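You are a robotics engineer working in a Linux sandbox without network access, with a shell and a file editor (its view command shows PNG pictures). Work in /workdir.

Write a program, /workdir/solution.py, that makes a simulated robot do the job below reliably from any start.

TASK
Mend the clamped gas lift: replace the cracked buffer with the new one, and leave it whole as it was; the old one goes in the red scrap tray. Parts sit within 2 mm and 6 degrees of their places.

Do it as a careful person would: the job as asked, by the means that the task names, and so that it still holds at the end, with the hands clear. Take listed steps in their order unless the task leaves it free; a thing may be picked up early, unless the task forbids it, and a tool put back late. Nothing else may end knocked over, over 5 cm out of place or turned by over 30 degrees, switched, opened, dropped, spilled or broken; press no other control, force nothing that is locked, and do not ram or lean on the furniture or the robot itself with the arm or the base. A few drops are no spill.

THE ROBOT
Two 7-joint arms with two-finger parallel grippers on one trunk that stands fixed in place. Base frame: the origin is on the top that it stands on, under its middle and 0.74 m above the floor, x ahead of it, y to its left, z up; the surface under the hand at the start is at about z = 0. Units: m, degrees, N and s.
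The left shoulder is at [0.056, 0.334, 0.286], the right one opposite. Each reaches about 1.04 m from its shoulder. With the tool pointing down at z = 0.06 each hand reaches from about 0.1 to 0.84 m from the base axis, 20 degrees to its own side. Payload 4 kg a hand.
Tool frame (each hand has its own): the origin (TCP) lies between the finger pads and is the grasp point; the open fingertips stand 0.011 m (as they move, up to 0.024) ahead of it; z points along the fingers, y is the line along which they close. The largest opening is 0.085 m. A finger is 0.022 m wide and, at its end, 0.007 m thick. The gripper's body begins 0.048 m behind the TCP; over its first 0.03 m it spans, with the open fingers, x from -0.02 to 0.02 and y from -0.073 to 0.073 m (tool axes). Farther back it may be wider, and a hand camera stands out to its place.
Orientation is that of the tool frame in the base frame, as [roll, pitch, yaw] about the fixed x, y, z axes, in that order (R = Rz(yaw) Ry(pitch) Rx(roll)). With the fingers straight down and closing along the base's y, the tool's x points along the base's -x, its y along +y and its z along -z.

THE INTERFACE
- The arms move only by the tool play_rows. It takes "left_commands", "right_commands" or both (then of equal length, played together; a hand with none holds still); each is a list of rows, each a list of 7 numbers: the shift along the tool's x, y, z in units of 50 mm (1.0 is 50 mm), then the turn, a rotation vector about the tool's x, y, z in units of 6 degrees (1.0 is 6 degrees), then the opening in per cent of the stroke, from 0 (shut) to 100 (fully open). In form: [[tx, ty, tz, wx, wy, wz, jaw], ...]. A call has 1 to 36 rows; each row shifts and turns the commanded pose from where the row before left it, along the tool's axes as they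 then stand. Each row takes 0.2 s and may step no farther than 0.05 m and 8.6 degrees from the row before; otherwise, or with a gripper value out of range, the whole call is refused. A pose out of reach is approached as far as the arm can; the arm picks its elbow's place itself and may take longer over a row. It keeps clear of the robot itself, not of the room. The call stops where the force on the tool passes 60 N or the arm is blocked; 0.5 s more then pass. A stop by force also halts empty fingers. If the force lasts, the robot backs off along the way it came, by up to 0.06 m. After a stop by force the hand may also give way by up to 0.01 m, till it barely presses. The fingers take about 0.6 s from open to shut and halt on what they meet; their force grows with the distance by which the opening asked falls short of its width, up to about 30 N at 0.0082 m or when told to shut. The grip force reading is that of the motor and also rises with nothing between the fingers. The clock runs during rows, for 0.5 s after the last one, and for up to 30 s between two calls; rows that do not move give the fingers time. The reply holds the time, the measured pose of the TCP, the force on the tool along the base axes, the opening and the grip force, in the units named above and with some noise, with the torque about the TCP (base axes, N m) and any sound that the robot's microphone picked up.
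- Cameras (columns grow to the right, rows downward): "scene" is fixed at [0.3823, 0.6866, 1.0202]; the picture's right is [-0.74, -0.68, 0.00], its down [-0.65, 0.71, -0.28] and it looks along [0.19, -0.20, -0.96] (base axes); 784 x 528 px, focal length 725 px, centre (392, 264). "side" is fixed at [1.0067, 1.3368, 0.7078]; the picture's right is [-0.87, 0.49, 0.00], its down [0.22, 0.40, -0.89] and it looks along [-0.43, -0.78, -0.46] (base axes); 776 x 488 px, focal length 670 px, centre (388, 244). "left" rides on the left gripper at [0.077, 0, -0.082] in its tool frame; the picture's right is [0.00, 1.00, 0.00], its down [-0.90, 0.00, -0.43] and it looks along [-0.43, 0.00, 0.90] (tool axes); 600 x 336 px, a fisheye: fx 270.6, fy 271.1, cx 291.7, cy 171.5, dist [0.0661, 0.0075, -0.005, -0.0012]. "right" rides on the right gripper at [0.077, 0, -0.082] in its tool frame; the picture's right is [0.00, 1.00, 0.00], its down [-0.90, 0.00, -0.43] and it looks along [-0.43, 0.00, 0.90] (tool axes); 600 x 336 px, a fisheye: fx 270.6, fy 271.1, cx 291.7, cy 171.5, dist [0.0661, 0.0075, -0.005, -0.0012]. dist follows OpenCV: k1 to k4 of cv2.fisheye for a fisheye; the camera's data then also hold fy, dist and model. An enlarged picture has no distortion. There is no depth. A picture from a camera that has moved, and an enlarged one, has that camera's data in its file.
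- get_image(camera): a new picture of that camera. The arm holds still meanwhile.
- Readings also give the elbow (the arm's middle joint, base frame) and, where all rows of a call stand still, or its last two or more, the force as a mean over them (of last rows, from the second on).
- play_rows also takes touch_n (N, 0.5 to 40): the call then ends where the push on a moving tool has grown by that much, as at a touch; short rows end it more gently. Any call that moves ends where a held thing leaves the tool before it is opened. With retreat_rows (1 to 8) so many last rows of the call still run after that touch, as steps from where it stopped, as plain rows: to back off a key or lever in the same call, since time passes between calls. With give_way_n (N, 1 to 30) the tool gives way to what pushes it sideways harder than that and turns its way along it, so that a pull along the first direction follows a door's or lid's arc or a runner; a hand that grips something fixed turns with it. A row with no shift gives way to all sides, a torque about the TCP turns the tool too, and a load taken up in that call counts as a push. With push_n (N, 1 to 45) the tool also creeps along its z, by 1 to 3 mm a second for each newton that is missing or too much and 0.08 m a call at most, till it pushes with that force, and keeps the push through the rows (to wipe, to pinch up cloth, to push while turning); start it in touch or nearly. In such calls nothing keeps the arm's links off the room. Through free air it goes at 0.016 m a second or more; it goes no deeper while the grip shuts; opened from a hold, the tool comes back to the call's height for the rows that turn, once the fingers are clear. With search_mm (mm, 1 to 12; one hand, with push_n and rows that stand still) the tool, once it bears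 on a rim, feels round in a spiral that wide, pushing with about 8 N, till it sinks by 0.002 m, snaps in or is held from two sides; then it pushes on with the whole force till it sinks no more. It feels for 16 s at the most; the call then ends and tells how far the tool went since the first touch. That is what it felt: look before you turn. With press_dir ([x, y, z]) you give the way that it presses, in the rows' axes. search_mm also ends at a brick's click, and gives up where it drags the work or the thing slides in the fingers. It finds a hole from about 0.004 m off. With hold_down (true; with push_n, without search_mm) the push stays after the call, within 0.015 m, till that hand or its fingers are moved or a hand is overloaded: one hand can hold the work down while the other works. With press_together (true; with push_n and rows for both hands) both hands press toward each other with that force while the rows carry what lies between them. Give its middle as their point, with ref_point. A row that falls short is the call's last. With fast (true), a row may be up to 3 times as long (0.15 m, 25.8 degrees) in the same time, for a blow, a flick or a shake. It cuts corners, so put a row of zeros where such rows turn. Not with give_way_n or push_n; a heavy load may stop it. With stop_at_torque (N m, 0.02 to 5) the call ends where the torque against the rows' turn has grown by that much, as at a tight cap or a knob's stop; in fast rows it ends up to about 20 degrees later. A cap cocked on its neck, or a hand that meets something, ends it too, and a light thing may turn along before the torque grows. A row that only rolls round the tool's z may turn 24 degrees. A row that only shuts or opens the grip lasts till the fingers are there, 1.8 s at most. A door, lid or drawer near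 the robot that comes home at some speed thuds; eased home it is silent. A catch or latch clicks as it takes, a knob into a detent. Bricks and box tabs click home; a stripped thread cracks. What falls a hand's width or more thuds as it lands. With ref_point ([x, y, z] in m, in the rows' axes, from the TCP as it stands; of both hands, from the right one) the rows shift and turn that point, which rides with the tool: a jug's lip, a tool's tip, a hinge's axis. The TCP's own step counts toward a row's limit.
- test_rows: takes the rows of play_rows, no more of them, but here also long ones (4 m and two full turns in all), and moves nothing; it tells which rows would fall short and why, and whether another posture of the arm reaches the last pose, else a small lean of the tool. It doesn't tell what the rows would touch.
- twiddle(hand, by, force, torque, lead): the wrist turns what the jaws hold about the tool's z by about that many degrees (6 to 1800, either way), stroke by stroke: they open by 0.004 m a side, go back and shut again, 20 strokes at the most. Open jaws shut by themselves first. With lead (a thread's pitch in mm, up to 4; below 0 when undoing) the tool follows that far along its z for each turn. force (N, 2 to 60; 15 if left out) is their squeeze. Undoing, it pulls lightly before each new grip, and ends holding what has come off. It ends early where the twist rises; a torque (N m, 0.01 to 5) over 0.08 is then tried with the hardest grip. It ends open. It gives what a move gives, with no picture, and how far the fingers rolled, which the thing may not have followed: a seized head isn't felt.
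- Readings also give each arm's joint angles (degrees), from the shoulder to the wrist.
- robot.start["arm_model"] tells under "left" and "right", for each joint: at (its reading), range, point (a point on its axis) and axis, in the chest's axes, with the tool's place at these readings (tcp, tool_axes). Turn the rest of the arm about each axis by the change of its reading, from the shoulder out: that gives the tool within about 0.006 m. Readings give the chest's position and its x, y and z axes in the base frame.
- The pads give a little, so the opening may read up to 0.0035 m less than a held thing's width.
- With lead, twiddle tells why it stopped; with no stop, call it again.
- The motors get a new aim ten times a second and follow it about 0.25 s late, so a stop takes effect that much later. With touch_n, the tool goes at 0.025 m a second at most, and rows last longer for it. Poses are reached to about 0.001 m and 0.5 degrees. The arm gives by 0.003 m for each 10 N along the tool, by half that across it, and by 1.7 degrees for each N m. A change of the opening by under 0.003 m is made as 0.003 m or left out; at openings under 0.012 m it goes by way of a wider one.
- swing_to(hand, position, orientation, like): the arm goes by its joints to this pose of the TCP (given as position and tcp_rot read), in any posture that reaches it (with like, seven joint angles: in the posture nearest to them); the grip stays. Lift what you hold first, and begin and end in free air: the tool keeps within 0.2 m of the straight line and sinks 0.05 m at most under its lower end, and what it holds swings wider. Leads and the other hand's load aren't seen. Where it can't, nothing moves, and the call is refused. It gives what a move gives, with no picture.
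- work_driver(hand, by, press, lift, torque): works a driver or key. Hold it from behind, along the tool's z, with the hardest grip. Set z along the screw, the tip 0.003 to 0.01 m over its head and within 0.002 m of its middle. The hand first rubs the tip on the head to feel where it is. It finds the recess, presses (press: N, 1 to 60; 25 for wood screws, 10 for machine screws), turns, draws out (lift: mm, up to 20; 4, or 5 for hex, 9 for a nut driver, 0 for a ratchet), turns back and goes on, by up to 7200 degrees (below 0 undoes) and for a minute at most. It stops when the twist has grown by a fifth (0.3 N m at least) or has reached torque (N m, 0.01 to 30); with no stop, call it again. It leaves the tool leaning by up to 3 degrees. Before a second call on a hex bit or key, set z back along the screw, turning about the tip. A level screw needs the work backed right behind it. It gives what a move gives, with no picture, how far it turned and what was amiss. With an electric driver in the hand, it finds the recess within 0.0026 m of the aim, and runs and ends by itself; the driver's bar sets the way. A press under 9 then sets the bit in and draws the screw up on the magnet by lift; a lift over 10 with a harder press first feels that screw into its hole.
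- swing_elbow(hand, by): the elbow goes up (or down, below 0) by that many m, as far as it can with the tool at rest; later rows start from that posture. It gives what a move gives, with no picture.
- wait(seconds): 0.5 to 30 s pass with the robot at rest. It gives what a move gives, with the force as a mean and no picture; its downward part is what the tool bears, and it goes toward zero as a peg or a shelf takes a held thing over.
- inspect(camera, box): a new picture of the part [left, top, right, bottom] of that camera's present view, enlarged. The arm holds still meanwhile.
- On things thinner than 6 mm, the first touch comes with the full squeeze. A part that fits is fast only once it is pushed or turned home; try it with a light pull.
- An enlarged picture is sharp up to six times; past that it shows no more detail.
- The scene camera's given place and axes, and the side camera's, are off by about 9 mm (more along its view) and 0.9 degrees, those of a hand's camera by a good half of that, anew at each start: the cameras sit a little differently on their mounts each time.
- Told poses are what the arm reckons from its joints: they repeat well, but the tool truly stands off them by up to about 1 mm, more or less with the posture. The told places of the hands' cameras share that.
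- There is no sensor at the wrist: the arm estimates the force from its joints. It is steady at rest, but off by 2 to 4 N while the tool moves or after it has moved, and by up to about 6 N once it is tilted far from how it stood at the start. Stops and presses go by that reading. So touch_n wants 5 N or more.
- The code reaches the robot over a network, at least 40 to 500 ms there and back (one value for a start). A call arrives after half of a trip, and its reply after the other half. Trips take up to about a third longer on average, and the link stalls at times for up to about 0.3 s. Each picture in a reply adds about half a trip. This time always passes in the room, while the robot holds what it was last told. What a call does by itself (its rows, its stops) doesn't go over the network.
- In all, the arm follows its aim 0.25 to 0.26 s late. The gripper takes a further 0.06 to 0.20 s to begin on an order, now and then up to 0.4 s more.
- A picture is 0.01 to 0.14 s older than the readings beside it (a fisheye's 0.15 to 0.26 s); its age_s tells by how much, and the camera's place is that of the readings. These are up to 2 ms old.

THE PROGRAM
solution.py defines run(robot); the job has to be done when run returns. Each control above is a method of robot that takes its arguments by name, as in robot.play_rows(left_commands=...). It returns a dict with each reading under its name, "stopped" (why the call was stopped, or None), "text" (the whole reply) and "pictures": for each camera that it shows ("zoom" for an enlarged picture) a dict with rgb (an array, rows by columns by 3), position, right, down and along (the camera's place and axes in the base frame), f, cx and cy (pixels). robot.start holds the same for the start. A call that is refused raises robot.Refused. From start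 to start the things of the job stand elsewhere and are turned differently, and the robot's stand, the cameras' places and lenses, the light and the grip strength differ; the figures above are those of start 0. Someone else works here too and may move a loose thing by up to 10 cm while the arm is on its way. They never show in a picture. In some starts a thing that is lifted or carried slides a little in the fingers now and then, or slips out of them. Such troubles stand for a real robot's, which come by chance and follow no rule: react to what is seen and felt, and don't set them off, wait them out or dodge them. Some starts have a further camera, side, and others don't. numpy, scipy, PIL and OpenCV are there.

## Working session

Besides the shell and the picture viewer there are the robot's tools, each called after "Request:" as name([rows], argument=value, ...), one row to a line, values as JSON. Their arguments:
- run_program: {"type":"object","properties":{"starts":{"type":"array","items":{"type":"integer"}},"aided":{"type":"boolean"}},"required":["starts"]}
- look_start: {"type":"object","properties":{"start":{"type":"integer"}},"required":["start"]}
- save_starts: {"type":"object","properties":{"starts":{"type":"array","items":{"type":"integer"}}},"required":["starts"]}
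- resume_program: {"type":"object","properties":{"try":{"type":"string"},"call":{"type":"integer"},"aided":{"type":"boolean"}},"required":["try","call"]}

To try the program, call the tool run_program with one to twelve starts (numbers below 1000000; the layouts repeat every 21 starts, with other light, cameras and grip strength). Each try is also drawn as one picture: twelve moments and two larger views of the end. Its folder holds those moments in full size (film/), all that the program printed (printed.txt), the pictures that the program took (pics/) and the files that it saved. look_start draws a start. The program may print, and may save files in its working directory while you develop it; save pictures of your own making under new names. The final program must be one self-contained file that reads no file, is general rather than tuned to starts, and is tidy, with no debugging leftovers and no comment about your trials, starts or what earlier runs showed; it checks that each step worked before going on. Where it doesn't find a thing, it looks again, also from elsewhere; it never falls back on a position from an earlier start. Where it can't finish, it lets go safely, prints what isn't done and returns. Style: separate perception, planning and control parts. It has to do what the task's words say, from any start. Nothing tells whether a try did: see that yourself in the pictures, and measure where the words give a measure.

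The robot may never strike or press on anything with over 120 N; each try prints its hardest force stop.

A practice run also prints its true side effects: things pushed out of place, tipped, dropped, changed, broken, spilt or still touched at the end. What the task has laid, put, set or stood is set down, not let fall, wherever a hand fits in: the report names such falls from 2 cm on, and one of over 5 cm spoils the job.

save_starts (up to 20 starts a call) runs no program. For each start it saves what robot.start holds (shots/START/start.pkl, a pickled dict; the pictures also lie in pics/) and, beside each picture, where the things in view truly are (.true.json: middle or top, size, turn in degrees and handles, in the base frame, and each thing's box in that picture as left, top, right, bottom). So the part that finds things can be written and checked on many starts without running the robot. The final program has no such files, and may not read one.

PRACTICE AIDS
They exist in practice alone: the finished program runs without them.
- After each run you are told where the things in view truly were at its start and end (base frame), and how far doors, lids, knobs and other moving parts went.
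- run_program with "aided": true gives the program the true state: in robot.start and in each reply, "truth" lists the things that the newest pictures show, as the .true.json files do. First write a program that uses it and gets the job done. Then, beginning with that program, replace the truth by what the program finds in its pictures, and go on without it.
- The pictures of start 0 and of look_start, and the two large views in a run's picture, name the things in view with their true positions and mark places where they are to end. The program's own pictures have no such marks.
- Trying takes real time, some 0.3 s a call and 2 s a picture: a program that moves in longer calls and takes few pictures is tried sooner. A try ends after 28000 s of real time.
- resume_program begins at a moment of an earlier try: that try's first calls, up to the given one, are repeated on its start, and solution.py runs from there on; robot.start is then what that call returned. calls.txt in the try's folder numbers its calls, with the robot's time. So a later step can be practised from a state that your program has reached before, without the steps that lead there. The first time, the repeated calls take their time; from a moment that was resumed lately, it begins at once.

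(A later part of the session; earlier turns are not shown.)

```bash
        """Map the bench from above and note where the tray and the new buffer are."""
        self.bench = Bench(self.lift)
        trays, buffers = [], []
        for tcp, yaw in lookouts(self.lift)[2::-1]:
            self.arm.go(tcp, yaw, 0, FULL_OPENING, rest=2)
            view, seen = self.survey()
            trays.append(self.bench.find_tray(view, seen))
            buffers.append((view, seen))
        tray, score = max(trays, key=lambda find: find[1])
        self.tray = tray if score > GOOD_MATCH else None
        finds = [find for view, seen in buffers for find in self.bench.find_part(view, seen, self.new_buffer)]
        self.new_buffer.place = max(finds, key=lambda find: find[1], default=(None,))[0]

    def search_poses(self, place):
        """Take the hand over a place and then over the whole bench, yielding a survey at each stop."""
        if place is not None:
            self.travel(place + 0.015 * outward(place), easy_yaw(place), self.upright_lean())
            yield self.survey()
        for tcp, yaw in lookouts(self.lift, place):
            self.arm.rise(TRAVEL)
            self.arm.go(tcp, yaw, 0, rest=2)
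            yield self.survey()

    def find_tray(self):
        """Find the tray, and see it again from right above."""
        for _ in range(3):
            known = None if self.tray is None else self.tray.middle
            for view, seen in self.search_poses(known):
                tray, score = self.bench.find_tray(view, seen)
                if score > 1.6 * GOOD_MATCH:
                    self.tray = tray
                    if known is not None and flat_distance(known, tray.middle) < 0.012:
                        return
                    break
        raise Failure("the scrap tray wasn't found")

    def candidates(self, part):
        """Places where the part may be, as the search goes on."""
        others = [other.place for other in self.parts if other is not part and other.place is not None]
        known, tried = part.place, []
        for view, seen in self.search_poses(known):
            finds = self.bench.find_part(view, seen, part)
            finds.sort(key=lambda find: (0 if known is None else 3 * flat_distance(find[0], known)) - find[1])
            for place, _ in finds[:3]:
                if all(flat_distance(place, other) > 0.012 for other in others + tried):
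                    tried.append(place)
                    yield place, view

    def is_on_seat(self, part):
        """Look whether the part is on the rod, where it belongs."""
        self.travel(self.lift, easy_yaw(self.lift), 0, FULL_OPENING)
        seat = self.seat_of(part)
        view = self.mount.view(self.close_look(part.solid, seat, 0.008, top=0.04))
        origin, score = fit_solid(view, part.solid, seat, 1.5 * MM)
        return score > GOOD_FIT and flat_distance(origin, seat) < 1.6 * MM

    def check_grasp(self):
        """Look how the held part lies in the fingers now."""
        arm, part = self.arm, self.held
        origin = arm.position + arm.axes @ self.grasp.origin
        shot = self.close_look(part.solid, origin, 0.007)
        grasp, score = fit_grasp(self.mount, shot, part, self.grasp, arm.width)
        if score < GOOD_FIT:
            raise Setback(f"the {part.name} doesn't lie as it should in the fingers")
        self.grasp = grasp

    # ---- moving -------------------------------------------------------------

    def seat_of(self, part):
        loose = CAP_TRAVEL if part is self.cap and not self.cap_is_fast else 0
        return self.lift + (part.seat + loose) * UP

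    def upright_lean(self):
        return 0 if self.held is None else self.grasp.lean

    def travel_height(self):
        """The TCP's height at which the hand and its load pass over the lift."""
        if self.held is None:
            return TRAVEL
        return max(TRAVEL, self.grasp.tcp_for(self.lift + (ROD_TOP + 0.014) * UP, 0)[2])

    def travel(self, place, yaw, lean, opening=None):
        """Rise and go over a place."""
        z = self.travel_height()
        self.arm.rise(z)
        self.arm.go(within_reach(at_height(place, z), yaw, lean), yaw, lean, opening, rest=2)

    def close_on(self, part, grasp):
        """Close the fingers and make sure that it is the part which they hold."""
        arm = self.arm
        arm.grip(part.squeeze)
        least = part.squeeze or part.width - (2.6 * MM if part is self.sleeve else 1.3 * MM)
        if not (arm.grips() and least - 0.3 * MM < arm.width < part.width + 1.2 * MM):
            arm.release(part.opening)
            raise Setback(f"the fingers didn't close on the {part.name}")
        arm.loaded, self.held, self.grasp = True, part, grasp

    def let_go(self):
        self.arm.release(self.held.opening)
        self.held = self.grasp = None

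    def take_off(self, part):
        """Grip the topmost part and draw it off the rod."""
        arm, yaw = self.arm, easy_yaw(self.lift)
        grasp = planned_grasp(part, part.pinch, part.lean)
        tcp = grasp.tcp_for(self.seat_of(part), yaw)
        self.travel(tcp, yaw, grasp.lean, part.opening)
        arm.settle(tcp, [1.2 * MM, 1.2 * MM, 0.7 * MM])
        self.close_on(part, grasp)
        arm.rise(self.travel_height(), step=0.006)
        part.on_rod = False

    def pull_cap(self, attempt):
        """Pull the cap off. The hand leans out and the elbow goes aside, where the arm is strongest."""
        arm, heading = self.arm, bearing(self.lift)
        grasp, yaw = planned_grasp(self.cap, 0.0007, 38 if attempt else 30), heading - 36
        tcp = grasp.tcp_for(self.lift + self.cap.seat * UP, yaw)
        self.travel(tcp, yaw, grasp.lean, self.cap.opening)
        arm.swing(tcp + 0.04 * UP, yaw, grasp.lean, [-42 - heading, 60, -75, 82, 55, 50, -165])
        arm.settle(tcp, [1.2 * MM, 1.2 * MM, 0.7 * MM])
        self.close_on(self.cap, grasp)
        arm.move(arm.aim + 0.045 * UP, step=0.002)
        if arm.position[2] < tcp[2] + 0.02:
            arm.move(arm.position)
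            self.let_go()
            raise Setback("the cap doesn't come off")
        self.cap.on_rod = self.cap_is_fast = False
        arm.raise_elbow()

    def set_down(self, place, yaw):
        """Lower the held part, which is over this place, until it or the fingertips rest; then let go."""
        arm, part, grasp = self.arm, self.held, self.grasp
        tcp = grasp.tcp_for(place, yaw)
        lowest_finger = (facing(yaw, grasp.lean) @ [0.011, 0, fingertip(part.width)])[2]
        rest = max(tcp[2], place[2] - lowest_finger)
        arm.go(at_height(tcp, rest + 0.036), yaw, grasp.lean)
        if arm.lower(rest - 1.5 * MM, step=0.005, touch_n=14) > 0.009:
            raise Setback(f"something is in the way under the {part.name}")
        part.place = place
        self.let_go()
        self.bench.mark(place, part.solid.radius + MM, bare=False)
        arm.rise(rest + 0.03, step=0.015)

    def park(self):
        """Stand the held part on a bare place of the bench."""
        part = self.held
        if part is self.sleeve:
            self.check_grasp()
        keep_from = [thing[0] for thing in self.tall_things()]
        if part is self.sleeve:
            keep_from += [place for place in (self.new_buffer.place, self.tray and self.tray.middle)
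                          if place is not None]
        place = None
        for _ in range(4):
            obstacles = self.obstacles()
            if place is not None:
                room = self.bench.distance_from(~self.bench.bare)[flat_distance(self.bench.cells, place) < MM]
                _, yaw, left = plan_hand(obstacles, place, [self.grasp], part.opening)
                if left > 0.002 and room.min() > part.solid.radius + 0.004:
                    self.travel(self.grasp.tcp_for(place, yaw), yaw, self.grasp.lean)
                    return self.set_down(place, yaw)
            place, yaw = plan_parking(self.bench, obstacles, part, self.grasp, keep_from,
                                      self.arm.reply["right_position"])
            if part is not self.sleeve and abs(self.grasp.lean) < 10:
                self.travel(place + 0.015 * outward(place), yaw, self.grasp.lean)
                self.survey()
        raise Setback(f"no place stays free for the {part.name}")

    def scrap(self):
        """Stand the held part in the tray and see that it is there."""
        part = self.held
        self.find_tray()
        place = self.tray.middle + TRAY_FLOOR * UP
        _, yaw, _ = plan_hand(self.obstacles(), place, [self.grasp], part.opening)
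        if yaw is None:
            raise Failure("the scrap tray is out of reach")
        self.travel(self.grasp.tcp_for(place, yaw), yaw, self.grasp.lean)
        self.set_down(place, yaw)
        if not self.is_in_tray(part):
            raise Setback(f"the {part.name} isn't in the tray")

    def is_in_tray(self, part):
        self.find_tray()
        view = self.mount.view(self.close_look(part.solid, self.tray.middle, 0.05))
        origin, score = fit_solid(view, part.solid, self.tray.middle + TRAY_FLOOR * UP, 0.03)
        return score > 0.8 * GOOD_FIT and self.tray.outside(origin) < -0.012

    def fetch(self, part):
        """Find a part on the bench and pick it up."""
        arm = self.arm
        pinch = max(part.pinch, 0.0) if part.solid is not CAGE else 0.0
        grasps = [planned_grasp(part, pinch, lean) for lean in (part.lean, part.lean + 12, part.lean + 24)]
        for place, view in self.candidates(part):
            if flat_distance(place, arm.position) > 0.04:
                self.travel(place + 0.015 * outward(place), easy_yaw(place), 0)
                view, _ = self.survey()
            part.place = place
            self.bench.bare |= self.bench.shadow(view.position, place, part.solid.radius + 0.003, part.solid.height)
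            grasp, yaw, room = plan_hand(self.obstacles(but=part), place, grasps, part.opening)
            if yaw is None:
                continue
            self.travel(grasp.tcp_for(place, yaw), yaw, grasp.lean, part.opening)
            above = part.solid.height - pinch + 0.028
            arm.go(grasp.tcp_for(place, yaw) + above * UP, rest=2)
            origin = self.recognise(part, place)
            if origin is None:
                continue
            part.place, tcp = origin, grasp.tcp_for(origin, yaw)
            arm.go(tcp + (above - 0.005) * UP)
            if arm.lower(tcp[2] - (0 if pinch else 1.5 * MM), step=0.005, touch_n=14) > 0.005:
                raise Setback(f"the fingers don't get down round the {part.name}")
            self.close_on(part, Grasp(arm.axes.T @ (origin - arm.position) * [1, 0, 1], grasp.lean))
            part.place = None
            self.bench.mark(origin, part.solid.radius + 0.004, bare=True)
            arm.rise(arm.aim[2] + 0.02, step=0.006)
            return
        raise Failure(f"the {part.name} wasn't found")

    def recognise(self, part, place):
        """Where exactly the part stands, if it is what a close look at this place shows."""
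        view = self.mount.view(self.close_look(part.solid, place, 0.010, top=0.05))
        origin, score = fit_solid(view, part.solid, place, 0.009)
        if score < 1.25 * GOOD_FIT:
            raised = fit_solid(view, part.solid, place + 0.006 * UP, 0.012, 0.008)
            if raised[1] > score + 0.08 and raised[0][2] > place[2] + 1.5 * MM:
                origin, score = raised
        rivals = [fit_solid(view, solid, origin, 0.003)[1] for solid in (WASHER, RACE, CAGE) if solid is not part.solid]
        return origin if score > max(GOOD_FIT, *rivals) else None

    def put_on(self):
        """Thread the held part on the rod and lower it to its seat."""
        arm, part, yaw = self.arm, self.held, easy_yaw(self.lift)
        for _ in range(3):
            self.travel(self.grasp.tcp_for(self.lift, yaw), yaw, self.grasp.lean)
            self.check_grasp()
            if not part.lean - 3 - 0.5 * part.lean < self.grasp.lean < 42:
                raise Setback(f"the {part.name} has turned in the fingers")
            tcp = self.grasp.tcp_for(self.lift, yaw)
            arm.go(at_height(tcp, arm.aim[2]), lean=self.grasp.lean)
            arm.settle(tcp + (ROD_TOP + 2.5 * MM) * UP, [0.6 * MM, 0.6 * MM, 1.5 * MM])
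            sag = arm.position[2] - (tcp[2] + ROD_TOP + 2.5 * MM) - (arm.position[2] - arm.aim[2])
            sag = arm.position[2] - arm.aim[2]
            if all(self.pass_ledge(tcp[2] + ledge, sag) for ledge in part.ledges):
                seat = tcp[2] + self.seat_of(part)[2] - self.lift[2]
                arm.lower(seat - 1.8 * MM - sag, step=0.005)
                if abs(arm.position[2] - seat) < 1.6 * MM + 0.3 * MM:
                    part.on_rod = True
                    self.let_go()
                    arm.rise(TRAVEL, step=0.015)
                    if self.is_on_seat(part):
                        return
                    raise Setback(f"the {part.name} isn't on its seat")
            arm.rise(self.travel_height(), step=0.006)
        raise Setback(f"the {part.name} doesn't go on the rod")

    def pass_ledge(self, z, sag):
        """Lower the TCP gently past a height at which its load may catch; tells whether it got past."""
        arm = self.arm
        if arm.position[2] > z + 0.008:
            arm.lower(z + 0.003 - sag, step=0.006)
        arm.lower(z - 3.2 * MM - sag, step=0.002)
        return arm.position[2] < z - 1.5 * MM

    def press_cap(self):
        """Press the cap with the shut fingertips until it clicks, and feel that it is home."""
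        arm = self.arm
        home = self.lift[2] + CAP_TOP + SHUT_FINGERTIP
        for _ in range(3):
            self.travel(self.lift, easy_yaw(self.lift), 0, opening=0)
            loose = arm.feel_height(home + CAP_TRAVEL)
            clicked = False
            while not clicked and arm.push < 47 and arm.aim[2] > home - 0.05:
                arm.lower(arm.aim[2] - 0.004, step=0.002)
                clicked = arm.heard("snap", "click") or arm.position[2] < loose - 0.7 * CAP_TRAVEL
            arm.rise(TRAVEL, step=0.01)
            if arm.feel_height(home) < home + (0.7 if clicked else 0.35) * CAP_TRAVEL:
                self.cap_is_fast = True
                arm.rise(TRAVEL)
                return
        raise Failure("the cap doesn't click home")

    # ---- steps --------------------------------------------------------------

    def recover(self, part):
        """After a setback: free the hand and find out whether the part is on the rod."""
        arm = self.arm
        if self.held is not None and not arm.loaded:
            part.place = None if part.on_rod else at_height(arm.position, self.lift[2])
            self.let_go()
        if self.held is not None and part.on_rod:
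            self.let_go()
        arm.rise(self.travel_height(), step=0.015)
        arm.raise_elbow()
        if self.held is not None:
            self.park()
        elif part.place is None or flat_distance(part.place, self.lift) < 0.04:
            part.on_rod = self.is_on_seat(part)
            part.place = None if part.on_rod else self.lift

    def persevere(self, part, attempt_step):
        """Try a step again and again, with the hand freed in between."""
        setback = None
        for attempt in range(ATTEMPTS):
            try:
                if setback is not None:
                    self.recover(part)
                return attempt_step(attempt)
            except Setback as error:
                setback = error
        raise Failure(f"{part.name}: {setback}")

    def remove(self, part):
        def attempt_step(attempt):
            if not part.on_rod:
                self.fetch(part)
            elif part is self.cap:
                self.pull_cap(attempt)
            else:
                self.take_off(part)
            self.scrap() if part is self.old_buffer else self.park()
            self.arm.rise(TRAVEL)
            self.arm.raise_elbow()

        self.persevere(part, attempt_step)

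    def refit(self, part):
        def attempt_step(_):
            if not part.on_rod:
                self.fetch(part)
                self.put_on()

        self.persevere(part, attempt_step)

    def check_scrap(self):
        if not self.is_in_tray(self.old_buffer):
            self.remove(self.old_buffer)

    def steps(self):
        stack = self.parts[:self.parts.index(self.old_buffer)]
        return [
            ("find the lift", self.gauge_lift),
            ("survey the bench", self.map_bench),
            *[(f"take off the {part.name}", lambda part=part: self.remove(part)) for part in stack],
            ("put the cracked buffer in the scrap tray", lambda: self.remove(self.old_buffer)),
            *[(f"fit the {part.name}", lambda part=part: self.refit(part))
              for part in [self.new_buffer] + stack[::-1]],
            ("press the cap home", self.press_cap),
            ("check the scrap tray", self.check_scrap),
        ]

    def withdraw(self):
        """Put down what is still held and take the hand away from the work."""
        arm = self.arm
        if self.held is not None:
            self.recover(self.held)
        arm.rise(TRAVEL)
        if self.lift is not None:
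            tcp, yaw = lookouts(self.lift)[2]
            arm.go(tcp, yaw, 0, FULL_OPENING)


def run(robot):
    job = Job(robot)
    steps = job.steps()
    try:
        while steps:
            steps[0][1]()
            steps.pop(0)
        print("The buffer is replaced, the lift is whole and the old buffer is in the scrap tray.")
    except (Failure, robot.Refused) as failure:
        print(f"Stopped: {failure}. Not done: {'; '.join(name for name, _ in steps)}.")
    try:
        job.withdraw()
    except (Failure, robot.Refused) as failure:
        print(f"The hand could not be withdrawn: {failure}.")
EOF
python3 - <<'EOF'
s=open('/workdir/dev/p2_perception.py').read()
s=s.replace("""        self.offset = self.OFFSET + shift
""","""        self.offset, self.twist = self.OFFSET + shift, twist
""")
open('/workdir/dev/p2_perception.py','w').write(s)
s=open('/workdir/dev/p5_job.py').read()
s=s.replace("            sag = arm.position[2] - (tcp[2] + ROD_TOP + 2.5 * MM) - (arm.position[2] - arm.aim[2])\n","")
open('/workdir/dev/p5_job.py','w').write(s)
EOF
cat > dev/hooks.py <<'EOF'


# ---- development logging (not part of the final program)
import pickle as _pk, time as _time, traceback as _tb
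np.set_printoptions(suppress=True, linewidth=200, precision=1)
_S={'n':0,'job':None,'shots':[],'truth':None}
def _mm(v): return np.round(np.asarray(v)*1000,1)
def _log(*a): print(f"[{_S['n']}]",*a)
class _Robot:
    def __init__(s,r): s._r=r; s.start=r.start; s.Refused=r.Refused
    def __getattr__(s,name):
        f=getattr(s._r,name)
        def g(**k):
            try: r=f(**k)
            except s._r.Refused as e: _log('REFUSED',name,e); raise
            _S['n']+=1
            if r.get('truth') and r.get('pictures'): _S['truth']=r['truth']
            ex=[x[:110] for x in r['text'].split('\n') if x.startswith(('heard','stopped','row','it ','the '))] if name in('play_rows','swing_to') else []
            if ex or name=='swing_to': _log('   !',name,*ex,'p',_mm(r['left_position']),'F',r['left_force'],'w',r['left_gripper_width'],'q',np.round(r['left_joint angles']).astype(int))
            return r
        return g
def _wrap(owner,name,after=None,before=None):
    isdict=isinstance(owner,dict); f=owner[name] if isdict else getattr(owner,name)
    def g(*a,**k):
        if before: before(*a,**k)
        try: r=f(*a,**k)
        except Setback as e:
            if not getattr(e,'_l',0): e._l=1; j=_S['job']; _log('SETBACK in',name,':',e,'p',_mm(j.arm.position),'aim',_mm(j.arm.aim),'w',j.arm.width,'q',np.round(j.arm.reply['left_joint angles']).astype(int))
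            raise
        if after: after(r,*a,**k)
        return r
    if isdict: owner[name]=g
    else: setattr(owner,name,g)
def _keep(r,arm,*a):
    j=_S['job']; ok,b=cv2.imencode('.png',np.ascontiguousarray(r.picture['rgb']))
    _S['shots'].append(dict(n=_S['n'],why=[f.name for f in _tb.extract_stack() if f.name not in('g','_keep','run','<lambda>')][-4:],pic={**r.picture,'rgb':None},png=b,tcp=r.tcp,w=arm.width,held=j.held and j.held.name,grasp=j.grasp and (j.grasp.origin,j.grasp.lean),truth=_S['truth']))
_wrap(Arm,'wide_shot',_keep); _wrap(Arm,'close_shot',_keep); _wrap(Arm,'go'); _wrap(Arm,'move')
_wrap(Arm,'settle',lambda r,arm,*a:_S.__setitem__('settle',f"{_mm(r)}/{_S['n']-_S['n0']}"),lambda *a:_S.__setitem__('n0',_S['n']))
_wrap(Arm,'feel_height',lambda r,arm,e:_log('  felt',_mm(r),'exp',_mm(e),'F',arm.push))
_G=globals()
_wrap(_G,'calibrate',lambda r,*a:_log('calib',_mm(r[0].offset),np.degrees(r[0].twist).round(2),_mm(r[1]),'misfit',_mm(r[2])))
_wrap(_G,'fit_solid',lambda r,*a,**k:_S.setdefault('fits',[]).append(r))
_wrap(_G,'fit_grasp',lambda r,m,s,p,g,w:_log('  grasp',_mm(g.origin),'->',_mm(r[0].origin),'lean %.1f->%.1f score %.2f w %.1f'%(g.lean,r[0].lean,r[1],w*1000)))
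_wrap(_G,'plan_hand',lambda r,*a:_S.__setitem__('hand',r))
def _h(): g,y,r=_S['hand']; return 'yaw %.0f lean %.0f room %.0f'%(y,g.lean,r*1000) if g else 'unreachable'
_wrap(Job,'map_bench',lambda r,j:_log('tray',j.tray and (_mm(j.tray.middle),int(j.tray.turn)),'buffer',None if j.new_buffer.place is None else _mm(j.new_buffer.place),'tone',j.bench.tone.round(2).tolist()))
_wrap(Bench,'find_tray',lambda r,*a:_S.__setitem__('ts',r[1]))
_wrap(Job,'find_tray',lambda r,j:_log('  tray',_mm(j.tray.middle),j.tray.turn,'%.2f'%_S['ts']))
_wrap(Bench,'find_part',lambda r,*a:_S.__setitem__('fp',' '.join('%d,%d:%.2f'%(p[0]*1000,p[1]*1000,s) for p,s in sorted(r,key=lambda x:-x[1])[:4])))
_wrap(Job,'recognise',lambda r,j,p,pl:_log('  seen',p.name,_mm(pl),'->',None if r is None else _mm(r),[round(f[1],2) for f in _S['fits']],_h(),'|',_S['fp']),lambda *a:_S.__setitem__('fits',[]))
_wrap(Job,'is_on_seat',lambda r,j,p:_log('  seat',p.name,r,_mm(_S['fits'][-1][0]-j.seat_of(p))[:2],'%.2f'%_S['fits'][-1][1]))
_wrap(Job,'is_in_tray',lambda r,j,p:_log('  intray',r,_mm(_S['fits'][-1][0]),'%.2f'%_S['fits'][-1][1]))
_wrap(Job,'close_on',lambda r,j,p,g:_log('grip',p.name,'w',_mm(j.arm.width),'g',j.arm.reply['left_grasp_force'],'z',_mm(j.arm.position[2]),'settle',_S.pop('settle','')))
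_wrap(Job,'set_down',lambda r,j,pl,y:_log('  set',_mm(pl),_h(),'q',np.round(j.arm.reply['left_joint angles']).astype(int)))
_wrap(Job,'pass_ledge',lambda r,j,z,s:_log('  ledge',r,_mm(j.arm.position[2]-z),'F',j.arm.reply['left_force'],'settle',_S.pop('settle','')) if not r or 'settle' in _S else None)
_wrap(Job,'let_go',None,lambda j:_log('  seated dz',_mm(j.arm.position+j.arm.axes@j.grasp.origin-j.seat_of(j.held)),'F',j.arm.reply['left_force']) if j.held.on_rod else None)
for _n in('park','scrap','fetch','put_on','pull_cap','take_off','check_grasp','recover'): _wrap(Job,_n)
_wrap(Job,'recover',None,lambda j,p:_log('RECOVER',p.name))
_init=Job.__init__
def _i(s,r): _S['job']=s; _init(s,r)
Job.__init__=_i
_run=run
def run(robot):
    t=_time.time()
    try: _run(_Robot(robot))
    finally:
        j=_S['job']
        _pk.dump(dict(shots=_S['shots'],mount=(j.mount.offset,j.mount.twist),lift=j.lift,bare=j.bench and j.bench.bare,tone=j.bench and j.bench.tone),open('log.pkl','wb'))
        print('calls',_S['n'],'pics',len(_S['shots']),'cpu %.0f'%_time.process_time(),'real %.0f'%(_time.time()-t))
        print(' '*2500)
EOF
cat > build.sh <<'EOF'
cd /workdir; cat dev/p1_model.py dev/p2_perception.py dev/p3_planning.py dev/p4_control.py dev/p5_job.py > dev/core.py
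if [ "$1" = final ]; then cp dev/core.py solution.py; else cat dev/core.py dev/hooks.py $1 > solution.py; fi
python3 -c "import ast;ast.parse(open('solution.py').read())"; python3 -m pyflakes dev/core.py 2>/dev/null; wc -l dev/core.py
EOF
sh build.sh
```

```text
wrist-tcp 0.3095000646203487 upper 0.4207852659017424 fore 0.31437526938358235 [0.0562 0.3337 0.2857]
8 cap_lean [ 8.75  0.   26.5 ] [ 8.3  -0.1  28.15] 29.2 0.57 0.2
8 cap_table [  7.65  -8.31 -60.2 ] 0.02 [-0.   -0.04 -0.17] others [0.02, 0.01, 0.18, 0.02, 0.02, 0.03]
8 cu_held [ 0.    0.   22.37] [ 0.2  -0.11 23.03] 0.0 0.7 0.3
8 sleeve_held [ 27.03   0.   102.72] [ 23.1   -0.14 102.69] 15.3 0.61 5.6
8 r1_held [ 0.    0.   22.57] [-0.68 -0.09 23.94] 0.0 0.59 0.2
8 cage_held [ 0.    0.   25.53] [-1.08 -0.05 26.89] -0.3 0.73 0.2
8 r2_held [ 0.    0.   22.57] [-0.45 -0.1  23.93] 0.0 0.59 0.2
8 old_held [ 0.    0.   28.13] [-1.01 -0.13 27.79] -0.7 0.59 0.3
9 new_held [ 0.    0.   28.13] [ 1.39 -0.1  26.09] 0.0 0.56 0.3
9 r2_held [ 0.    0.   24.07] [ 0.1  -0.07 24.11] 0.0 0.58 0.2
9 cage_held [ 0.    0.   25.53] [ 0.01 -0.06 24.53] 0.0 0.72 0.2
9 r1_held [ 0.    0.   24.07] [ 0.59 -0.08 23.87] 0.0 0.58 0.2
9 sleeve_held [ 27.03   0.   102.72] [ 23.14  -0.13 102.29] 15.4 0.62 5.7
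9 cu_held [ 0.    0.   23.87] [ 0.12 -0.07 23.87] 0.0 0.69 0.2
9 cap_table [  0.61  -0.04 -55.5 ] 0.62 [ 1.02 -0.29 -0.98] others [0.62, 0.16, 0.22, 0.2, 0.23, 0.17]
9 cap_held [ 0.    0.   28.39] [-0.58 -0.08 28.85] 0.0 0.59 0.2
9 cap_rod 0.57(0.1) 0.45(0.2) 0.36(0.5) 0.24(3.5) 0.14(3.2) 0.13(1.9) 0.09(0.9)
1310 dev/core.py
```

```bash
cd /workdir; wc -l dev/p*.py dev/hooks.py solution.py; ls runs | tail -3; python3 -c "
import ast;ast.parse(open('solution.py').read());print('parses')"; grep -n "def " dev/p5_job.py | wc -l
```

```text
   232 dev/p1_model.py
   310 dev/p2_perception.py
   113 dev/p3_planning.py
   176 dev/p4_control.py
   479 dev/p5_job.py
    70 dev/hooks.py
  1380 solution.py
  2760 total
009_start0
010_start0
011_start0
parses
40
```

Request:
run_program(starts=[0], aided=true)

```text
start 0: the program crashed; ended at 0 s after 0 calls; force stops 0; side effects: none; picture: runs/013_start0/film.png
truly, at the start (base frame, m): new buffer middle [0.555, 0.419, 0.008], turned 96.0 degrees; outer sleeve middle [0.708, 0.508, 0.094], turned -135.0 degrees; copper washer middle [0.708, 0.508, 0.153], turned -135.0 degrees; retaining cap middle [0.708, 0.508, 0.163], turned -135.0 degrees; scrap tray top [0.606, 0.536, 0.004], turned -151.0 degrees
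truly, at the end (base frame, m): new buffer middle [0.555, 0.419, 0.008], turned 96.0 degrees; outer sleeve middle [0.708, 0.508, 0.094], turned -135.0 degrees; copper washer middle [0.708, 0.508, 0.153], turned -135.0 degrees; retaining cap middle [0.708, 0.508, 0.163], turned -135.0 degrees; scrap tray top [0.606, 0.536, 0.004], turned -151.0 degrees
                                                                                                                                                                                                                                                                                                                                                                                                                                                                                                                                                                                                                                                                                                                                                                                                                                                                                                                                                                                                                                                                                                                                                                                                                                                                             
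Traceback (most recent call last):
  File "solution.py", line 1375, in run
    try: _run(_Robot(robot))
         ~~~~^^^^^^^^^^^^^^^
  File "solution.py", line 1302, in run
    steps[0][1]()
    ~~~~~~~~~~~^^
  File "solution.py", line 919, in gauge_lift
    lift, shots = self.find_lift(), []
                  ~~~~~~~~~~~~~~^^
  File "solution.py", line 906, in find_lift
    arm.go(back, easy_yaw(guess), 0, FULL_OPENING, rest=2)
    ~~~~~~^^^^^^^^^^^^^^^^^^^^^^^^^^^^^^^^^^^^^^^^^^^^^^^^
  File "solution.py", line 1336, in g
    try: r=f(*a,**k)
           ~^^^^^^^^
  File "solution.py", line 744, in go
    if not self.move(position, yaw, lean, opening, step, rest):
           ~~~~~~~~~^^^^^^^^^^^^^^^^^^^^^^^^^^^^^^^^^^^^^^^^^^
  File "solution.py", line 1336, in g
    try: r=f(*a,**k)
           ~^^^^^^^^
  File "solution.py", line 728, in move
    targets = [facing(*start)] * (mismatch > 1) + [facing(*angles) for angles in
              ~~~~~~~~~~~~~~~~~^~~~~~~~~~~~~~~~
TypeError: can't multiply sequence by non-int of type 'numpy.bool'
```

```bash
cd /workdir; ls; cat build.sh; wc -l dev/*.py; cat dev/p1_model.py
```

```text
build.sh
dev
exp.py
geo.py
kin.py
last.sh
lib0.py
lib1.py
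mont.py
pics
runs
shots
solution.py
start0
tmp
cd /workdir; cat dev/p1_model.py dev/p2_perception.py dev/p3_planning.py dev/p4_control.py dev/p5_job.py > dev/core.py
if [ "$1" = final ]; then cp dev/core.py solution.py; else cat dev/core.py dev/hooks.py $1 > solution.py; fi
python3 -c "import ast;ast.parse(open('solution.py').read())"; python3 -m pyflakes dev/core.py 2>/dev/null; wc -l dev/core.py
  1310 dev/core.py
    70 dev/hooks.py
   232 dev/p1_model.py
   310 dev/p2_perception.py
   113 dev/p3_planning.py
   176 dev/p4_control.py
   479 dev/p5_job.py
    23 dev/t1.py
    30 dev/t2.py
    31 dev/t3.py
    34 dev/t4.py
    36 dev/t5.py
   117 dev/vis.py
  2961 total
"""Mend the clamped gas lift with the left arm.

The lift is taken apart from the top and each part is stood on a free place of
the bench. The cracked buffer goes into the scrap tray, the new one onto the
rod, the other parts follow in reverse order, and the cap is pressed home.
All places are found in pictures. Lengths are in m and angles in degrees.
"""
from dataclasses import dataclass

import cv2
import numpy as np
from scipy.optimize import least_squares
from scipy.spatial.transform import Rotation

MM = 0.001
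UP = np.array([0.0, 0.0, 1.0])


class Failure(Exception):
    """A step can't be finished."""


class Setback(Failure):
    """A step went wrong in a way that a new attempt may mend."""


# =============================================================================
# Model: the shapes of the hand and of the parts
# =============================================================================

SHOULDER = np.array([0.056, 0.334, 0.286])
UPPER_ARM, FOREARM, WRIST_TO_TCP = 0.421, 0.314, 0.31
FULL_OPENING = 0.085
SHUT_FINGERTIP = 0.0232


def facing(yaw, lean=0.0):
    """Tool axes with the fingers down, their tips leaning towards `yaw`, the camera behind."""
    turn = Rotation.from_euler("yz", [-lean, yaw], degrees=True)
    return turn.as_matrix() @ np.diag([-1.0, 1.0, -1.0])


def fingertip(opening):
    """How far the fingertips stand ahead of the TCP at this opening."""
    return np.sqrt(0.0575 ** 2 - (opening / 2 - 0.0055) ** 2) - 0.033


def hand_boxes(opening):
    """The hand as boxes in the tool frame: x from, x to, |y| from, |y| to, foremost z."""
    half = opening / 2
    return np.array([
        [-0.011, 0.011, half, half + 0.010, fingertip(opening)],  # fingertips
        [-0.012, 0.012, 0.0, half + 0.017, 0.002],                # pads
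        [-0.020, 0.020, 0.0, half + 0.036, -0.016],               # knuckles
        [-0.020, 0.020, 0.0, 0.073, -0.045],                      # body
        [-0.080, 0.040, 0.0, 0.045, -0.050],                      # palm and cable box
        [0.040, 0.105, 0.0, 0.035, -0.060],                       # camera
    ])


def flat_distance(a, b):
    """Distance seen from above."""
    return np.linalg.norm(np.asarray(a)[..., :2] - np.asarray(b)[:2], axis=-1)


def at_height(point, z):
    return np.array([point[0], point[1], z])


def circle(centre, radius, z, count=24):
    angle = np.linspace(0, 2 * np.pi, count, endpoint=False)
    return at_height(centre, z) + radius * np.column_stack([np.cos(angle), np.sin(angle), 0 * angle])


class Solid:
    """A body of revolution about z, from anticlockwise (radius, height) outlines in mm."""

    GRAIN = 0.1 * MM

    def __init__(self, *outlines):
        self.outlines = [np.array(outline, float) * MM for outline in outlines]
        self.radius, self.height = np.vstack(self.outlines).max(axis=0)
        section = np.zeros((int(self.height / self.GRAIN) + 5, int(self.radius / self.GRAIN) + 5), np.uint8)
        for outline in self.outlines:
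            cv2.fillPoly(section, [np.round(outline / self.GRAIN + [0, 2]).astype(np.int32)], 1)
        self.section = cv2.erode(section, np.ones((3, 3), np.uint8)).astype(bool)

    def edges(self, eye, spacing):
        """Points on the creases and contours that show from `eye`, and their tangents."""
        pieces = []
        for outline in self.outlines:
            sides = np.roll(outline, -1, axis=0) - outline
            normals = sides[:, ::-1] * [1, -1] / np.linalg.norm(sides, axis=1)[:, None]
            for i, (radius, z) in enumerate(outline):
                if radius == 0:
                    continue
                points = circle((0, 0), radius, z, max(16, int(2 * np.pi * radius / spacing)))
                outward = points * [1, 1, 0] / radius
                sight = np.column_stack([outward @ eye - radius, np.full(len(points), eye[2] - z)])
                before, after = sight @ normals[i - 1] > 0, sight @ normals[i] > 0
                crease = normals[i - 1] @ normals[i] < 0.8
                shows = before | after if crease else before != after
                pieces.append((points[shows], np.cross(UP, outward[shows])))
                if sides[i, 0] == 0 and sides[i, 1] > 4 * MM and np.hypot(*eye[:2]) > 1.2 * radius:
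                    pieces += self._flanks(radius, z, z + sides[i, 1], eye, spacing)
        points, tangents = (np.vstack(column) for column in zip(*pieces))
        shows = ~self._hides(points, eye)
        return points[shows], tangents[shows]

    @staticmethod
    def _flanks(radius, bottom, top, eye, spacing):
        heights = np.arange(bottom, top, spacing)[:, None]
        spread = np.arccos(radius / np.hypot(*eye[:2]))
        angles = np.arctan2(eye[1], eye[0]) + np.array([-spread, spread])
        return [([radius * np.cos(a), radius * np.sin(a), 0] + heights * UP, np.tile(UP, (len(heights), 1)))
                for a in angles]

    def _hides(self, points, eye):
        sight = (eye - points) / np.linalg.norm(eye - points, axis=1)[:, None]
        path = points[:, None] + sight[:, None] * np.geomspace(0.3 * MM, 0.12, 60)[:, None]
        rows = np.clip(path[..., 2] / self.GRAIN + 2.5, 0, self.section.shape[0] - 1)
        columns = np.minimum(np.hypot(path[..., 0], path[..., 1]) / self.GRAIN + 0.5, self.section.shape[1] - 1)
        return self.section[rows.astype(int), columns.astype(int)].any(axis=1)


def ring(inner, outer, bottom, top, bevel, inner_bevel):
    """Outline of a ring with bevelled edges."""
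    return [(inner + inner_bevel, bottom), (outer - bevel, bottom), (outer, bottom + bevel),
            (outer, top - bevel), (outer - bevel, top), (inner + inner_bevel, top),
            (inner, top - inner_bevel), (inner, bottom + inner_bevel)]


CAP = Solid([(0, 0), (8.5, 0), (9, 0.5), (9, 10.4), (8.75, 10.8), (9, 10.8), (9, 12.5), (8.6, 13.3), (7.7, 13.9),
             (5.5, 14.8), (0, 14.8)])
WASHER = Solid(ring(4.4, 14, 0, 2.5, 0.4, 0.4))
SLEEVE = Solid([(15, 0), (24.3, 0), (25, 0.7), (25, 108.8), (9, 108.8), (9, 114.2), (8.3, 114.9),
                (5.1, 114.9), (4.4, 114.2), (4.4, 105), (15, 105)])
RACE = Solid(ring(4.35, 12.55, 0, 3.1, 0.5, 0.4))
CAGE = Solid(ring(4.4, 11.05, 1.0, 4.2, 0.5, 0.3))
BUFFER = Solid(ring(5.5, 12.05, 0, 15.3, 0.6, 0.9))

# Heights above the bench on the clamped lift.
ROD_TOP = 0.163
CAP_TOP = 0.1701
CAP_TRAVEL = 0.0015  # a cap that isn't pressed home stands this much higher

TRAY_SIZE = (0.12, 0.09)
TRAY_RIM = 0.025
TRAY_FLOOR = 0.004
TRAY_TONE = (1.05, -0.15, -0.8)


@dataclass(eq=False)
class Part:
    """A part of the lift: what it is like, how it is held and where it is."""

    name: str
    solid: Solid
    tone: tuple                   # its colour against the bench's, see `tones`
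    seat: float                   # height of its underside on the lift
    pinch: float                  # height of the fingertips over its underside
    ledges: tuple = (ROD_TOP,)    # heights at which its underside can catch on the way down
    lean: float = 0.0             # lean of the hand that takes it
    squeeze: float = 0.0          # opening asked for when it is gripped
    on_rod: bool = True
    place: np.ndarray = None      # where it last stood when off the rod

    @property
    def width(self):
        return 2 * self.solid.radius

    @property
    def opening(self):
        """Opening with which the fingers come down round it."""
        return self.width + (0.020 if self.solid is SLEEVE else 0.010)


def lift_parts():
    """The parts of the lift from the top down, and then the new buffer."""
    return [
        Part("cap", CAP, (1.25, -0.2, -0.95), 0.1553, 0.004),
        Part("copper washer", WASHER, (0.7, -0.75, -0.5), 0.1517, -0.0015),
        Part("sleeve", SLEEVE, (0.17, -0.2, -1.25), 0.0367, 0.083, (ROD_TOP, 0.142, 0.115, 0.058), lean=15.0),
        Part("upper race", RACE, (0.2, -0.28, 0.0), 0.1389, -0.0015),
        Part("ball cage", CAGE, (0.38, -1.0, -0.3), 0.1338, 0.0013),
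        Part("lower race", RACE, (0.2, -0.28, 0.0), 0.1307, -0.0015),
        Part("cracked buffer", BUFFER, (0.38, -0.33, -0.75), 0.115, 0.004),
        Part("new buffer", BUFFER, (0.32, -1.4, 0.0), 0.115, 0.004, (ROD_TOP, 0.1307),
             squeeze=0.021, on_rod=False),
    ]


def outer_shape(parts):
    """The given parts as one solid, each on its seat."""
    return Solid(*[(outline + [0, part.seat]) / MM for part in parts for outline in part.solid.outlines])


@dataclass
class Tray:
    """Where the scrap tray stands."""

    middle: np.ndarray
    turn: float

    def outside(self, points):
        """How far points lie outside its rim, seen from above; negative within it."""
        cosine, sine = np.cos(np.radians(self.turn)), np.sin(np.radians(self.turn))
        local = (points[..., :2] - self.middle[:2]) @ np.array([[cosine, -sine], [sine, cosine]])
        return (np.abs(local) - np.array(TRAY_SIZE) / 2).max(axis=-1)


@dataclass
class Grasp:
    """How a part lies in the fingers."""

    origin: np.ndarray  # the middle of its underside, in the tool frame
    lean: float         # lean of the hand at which it stands upright

    def tcp_for(self, place, yaw):
        """Where the TCP is when the part stands upright at `place`."""
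        return place - facing(yaw, self.lean) @ self.origin


def planned_grasp(part, pinch, lean):
    """The grasp on a part's axis with the lowest corner of the fingertips `pinch` over its underside."""
    axes = facing(0, lean)
    slope = np.tan(np.radians(lean))
    corner = np.array([0.011, 0.0, fingertip(part.width)])
    ahead = min(max(0.011 - 0.02 * slope, 0.003), 0.25 * part.solid.height / max(slope, 1e-3))
    return Grasp(corner + axes.T @ [ahead, 0.0, -pinch], lean)
```

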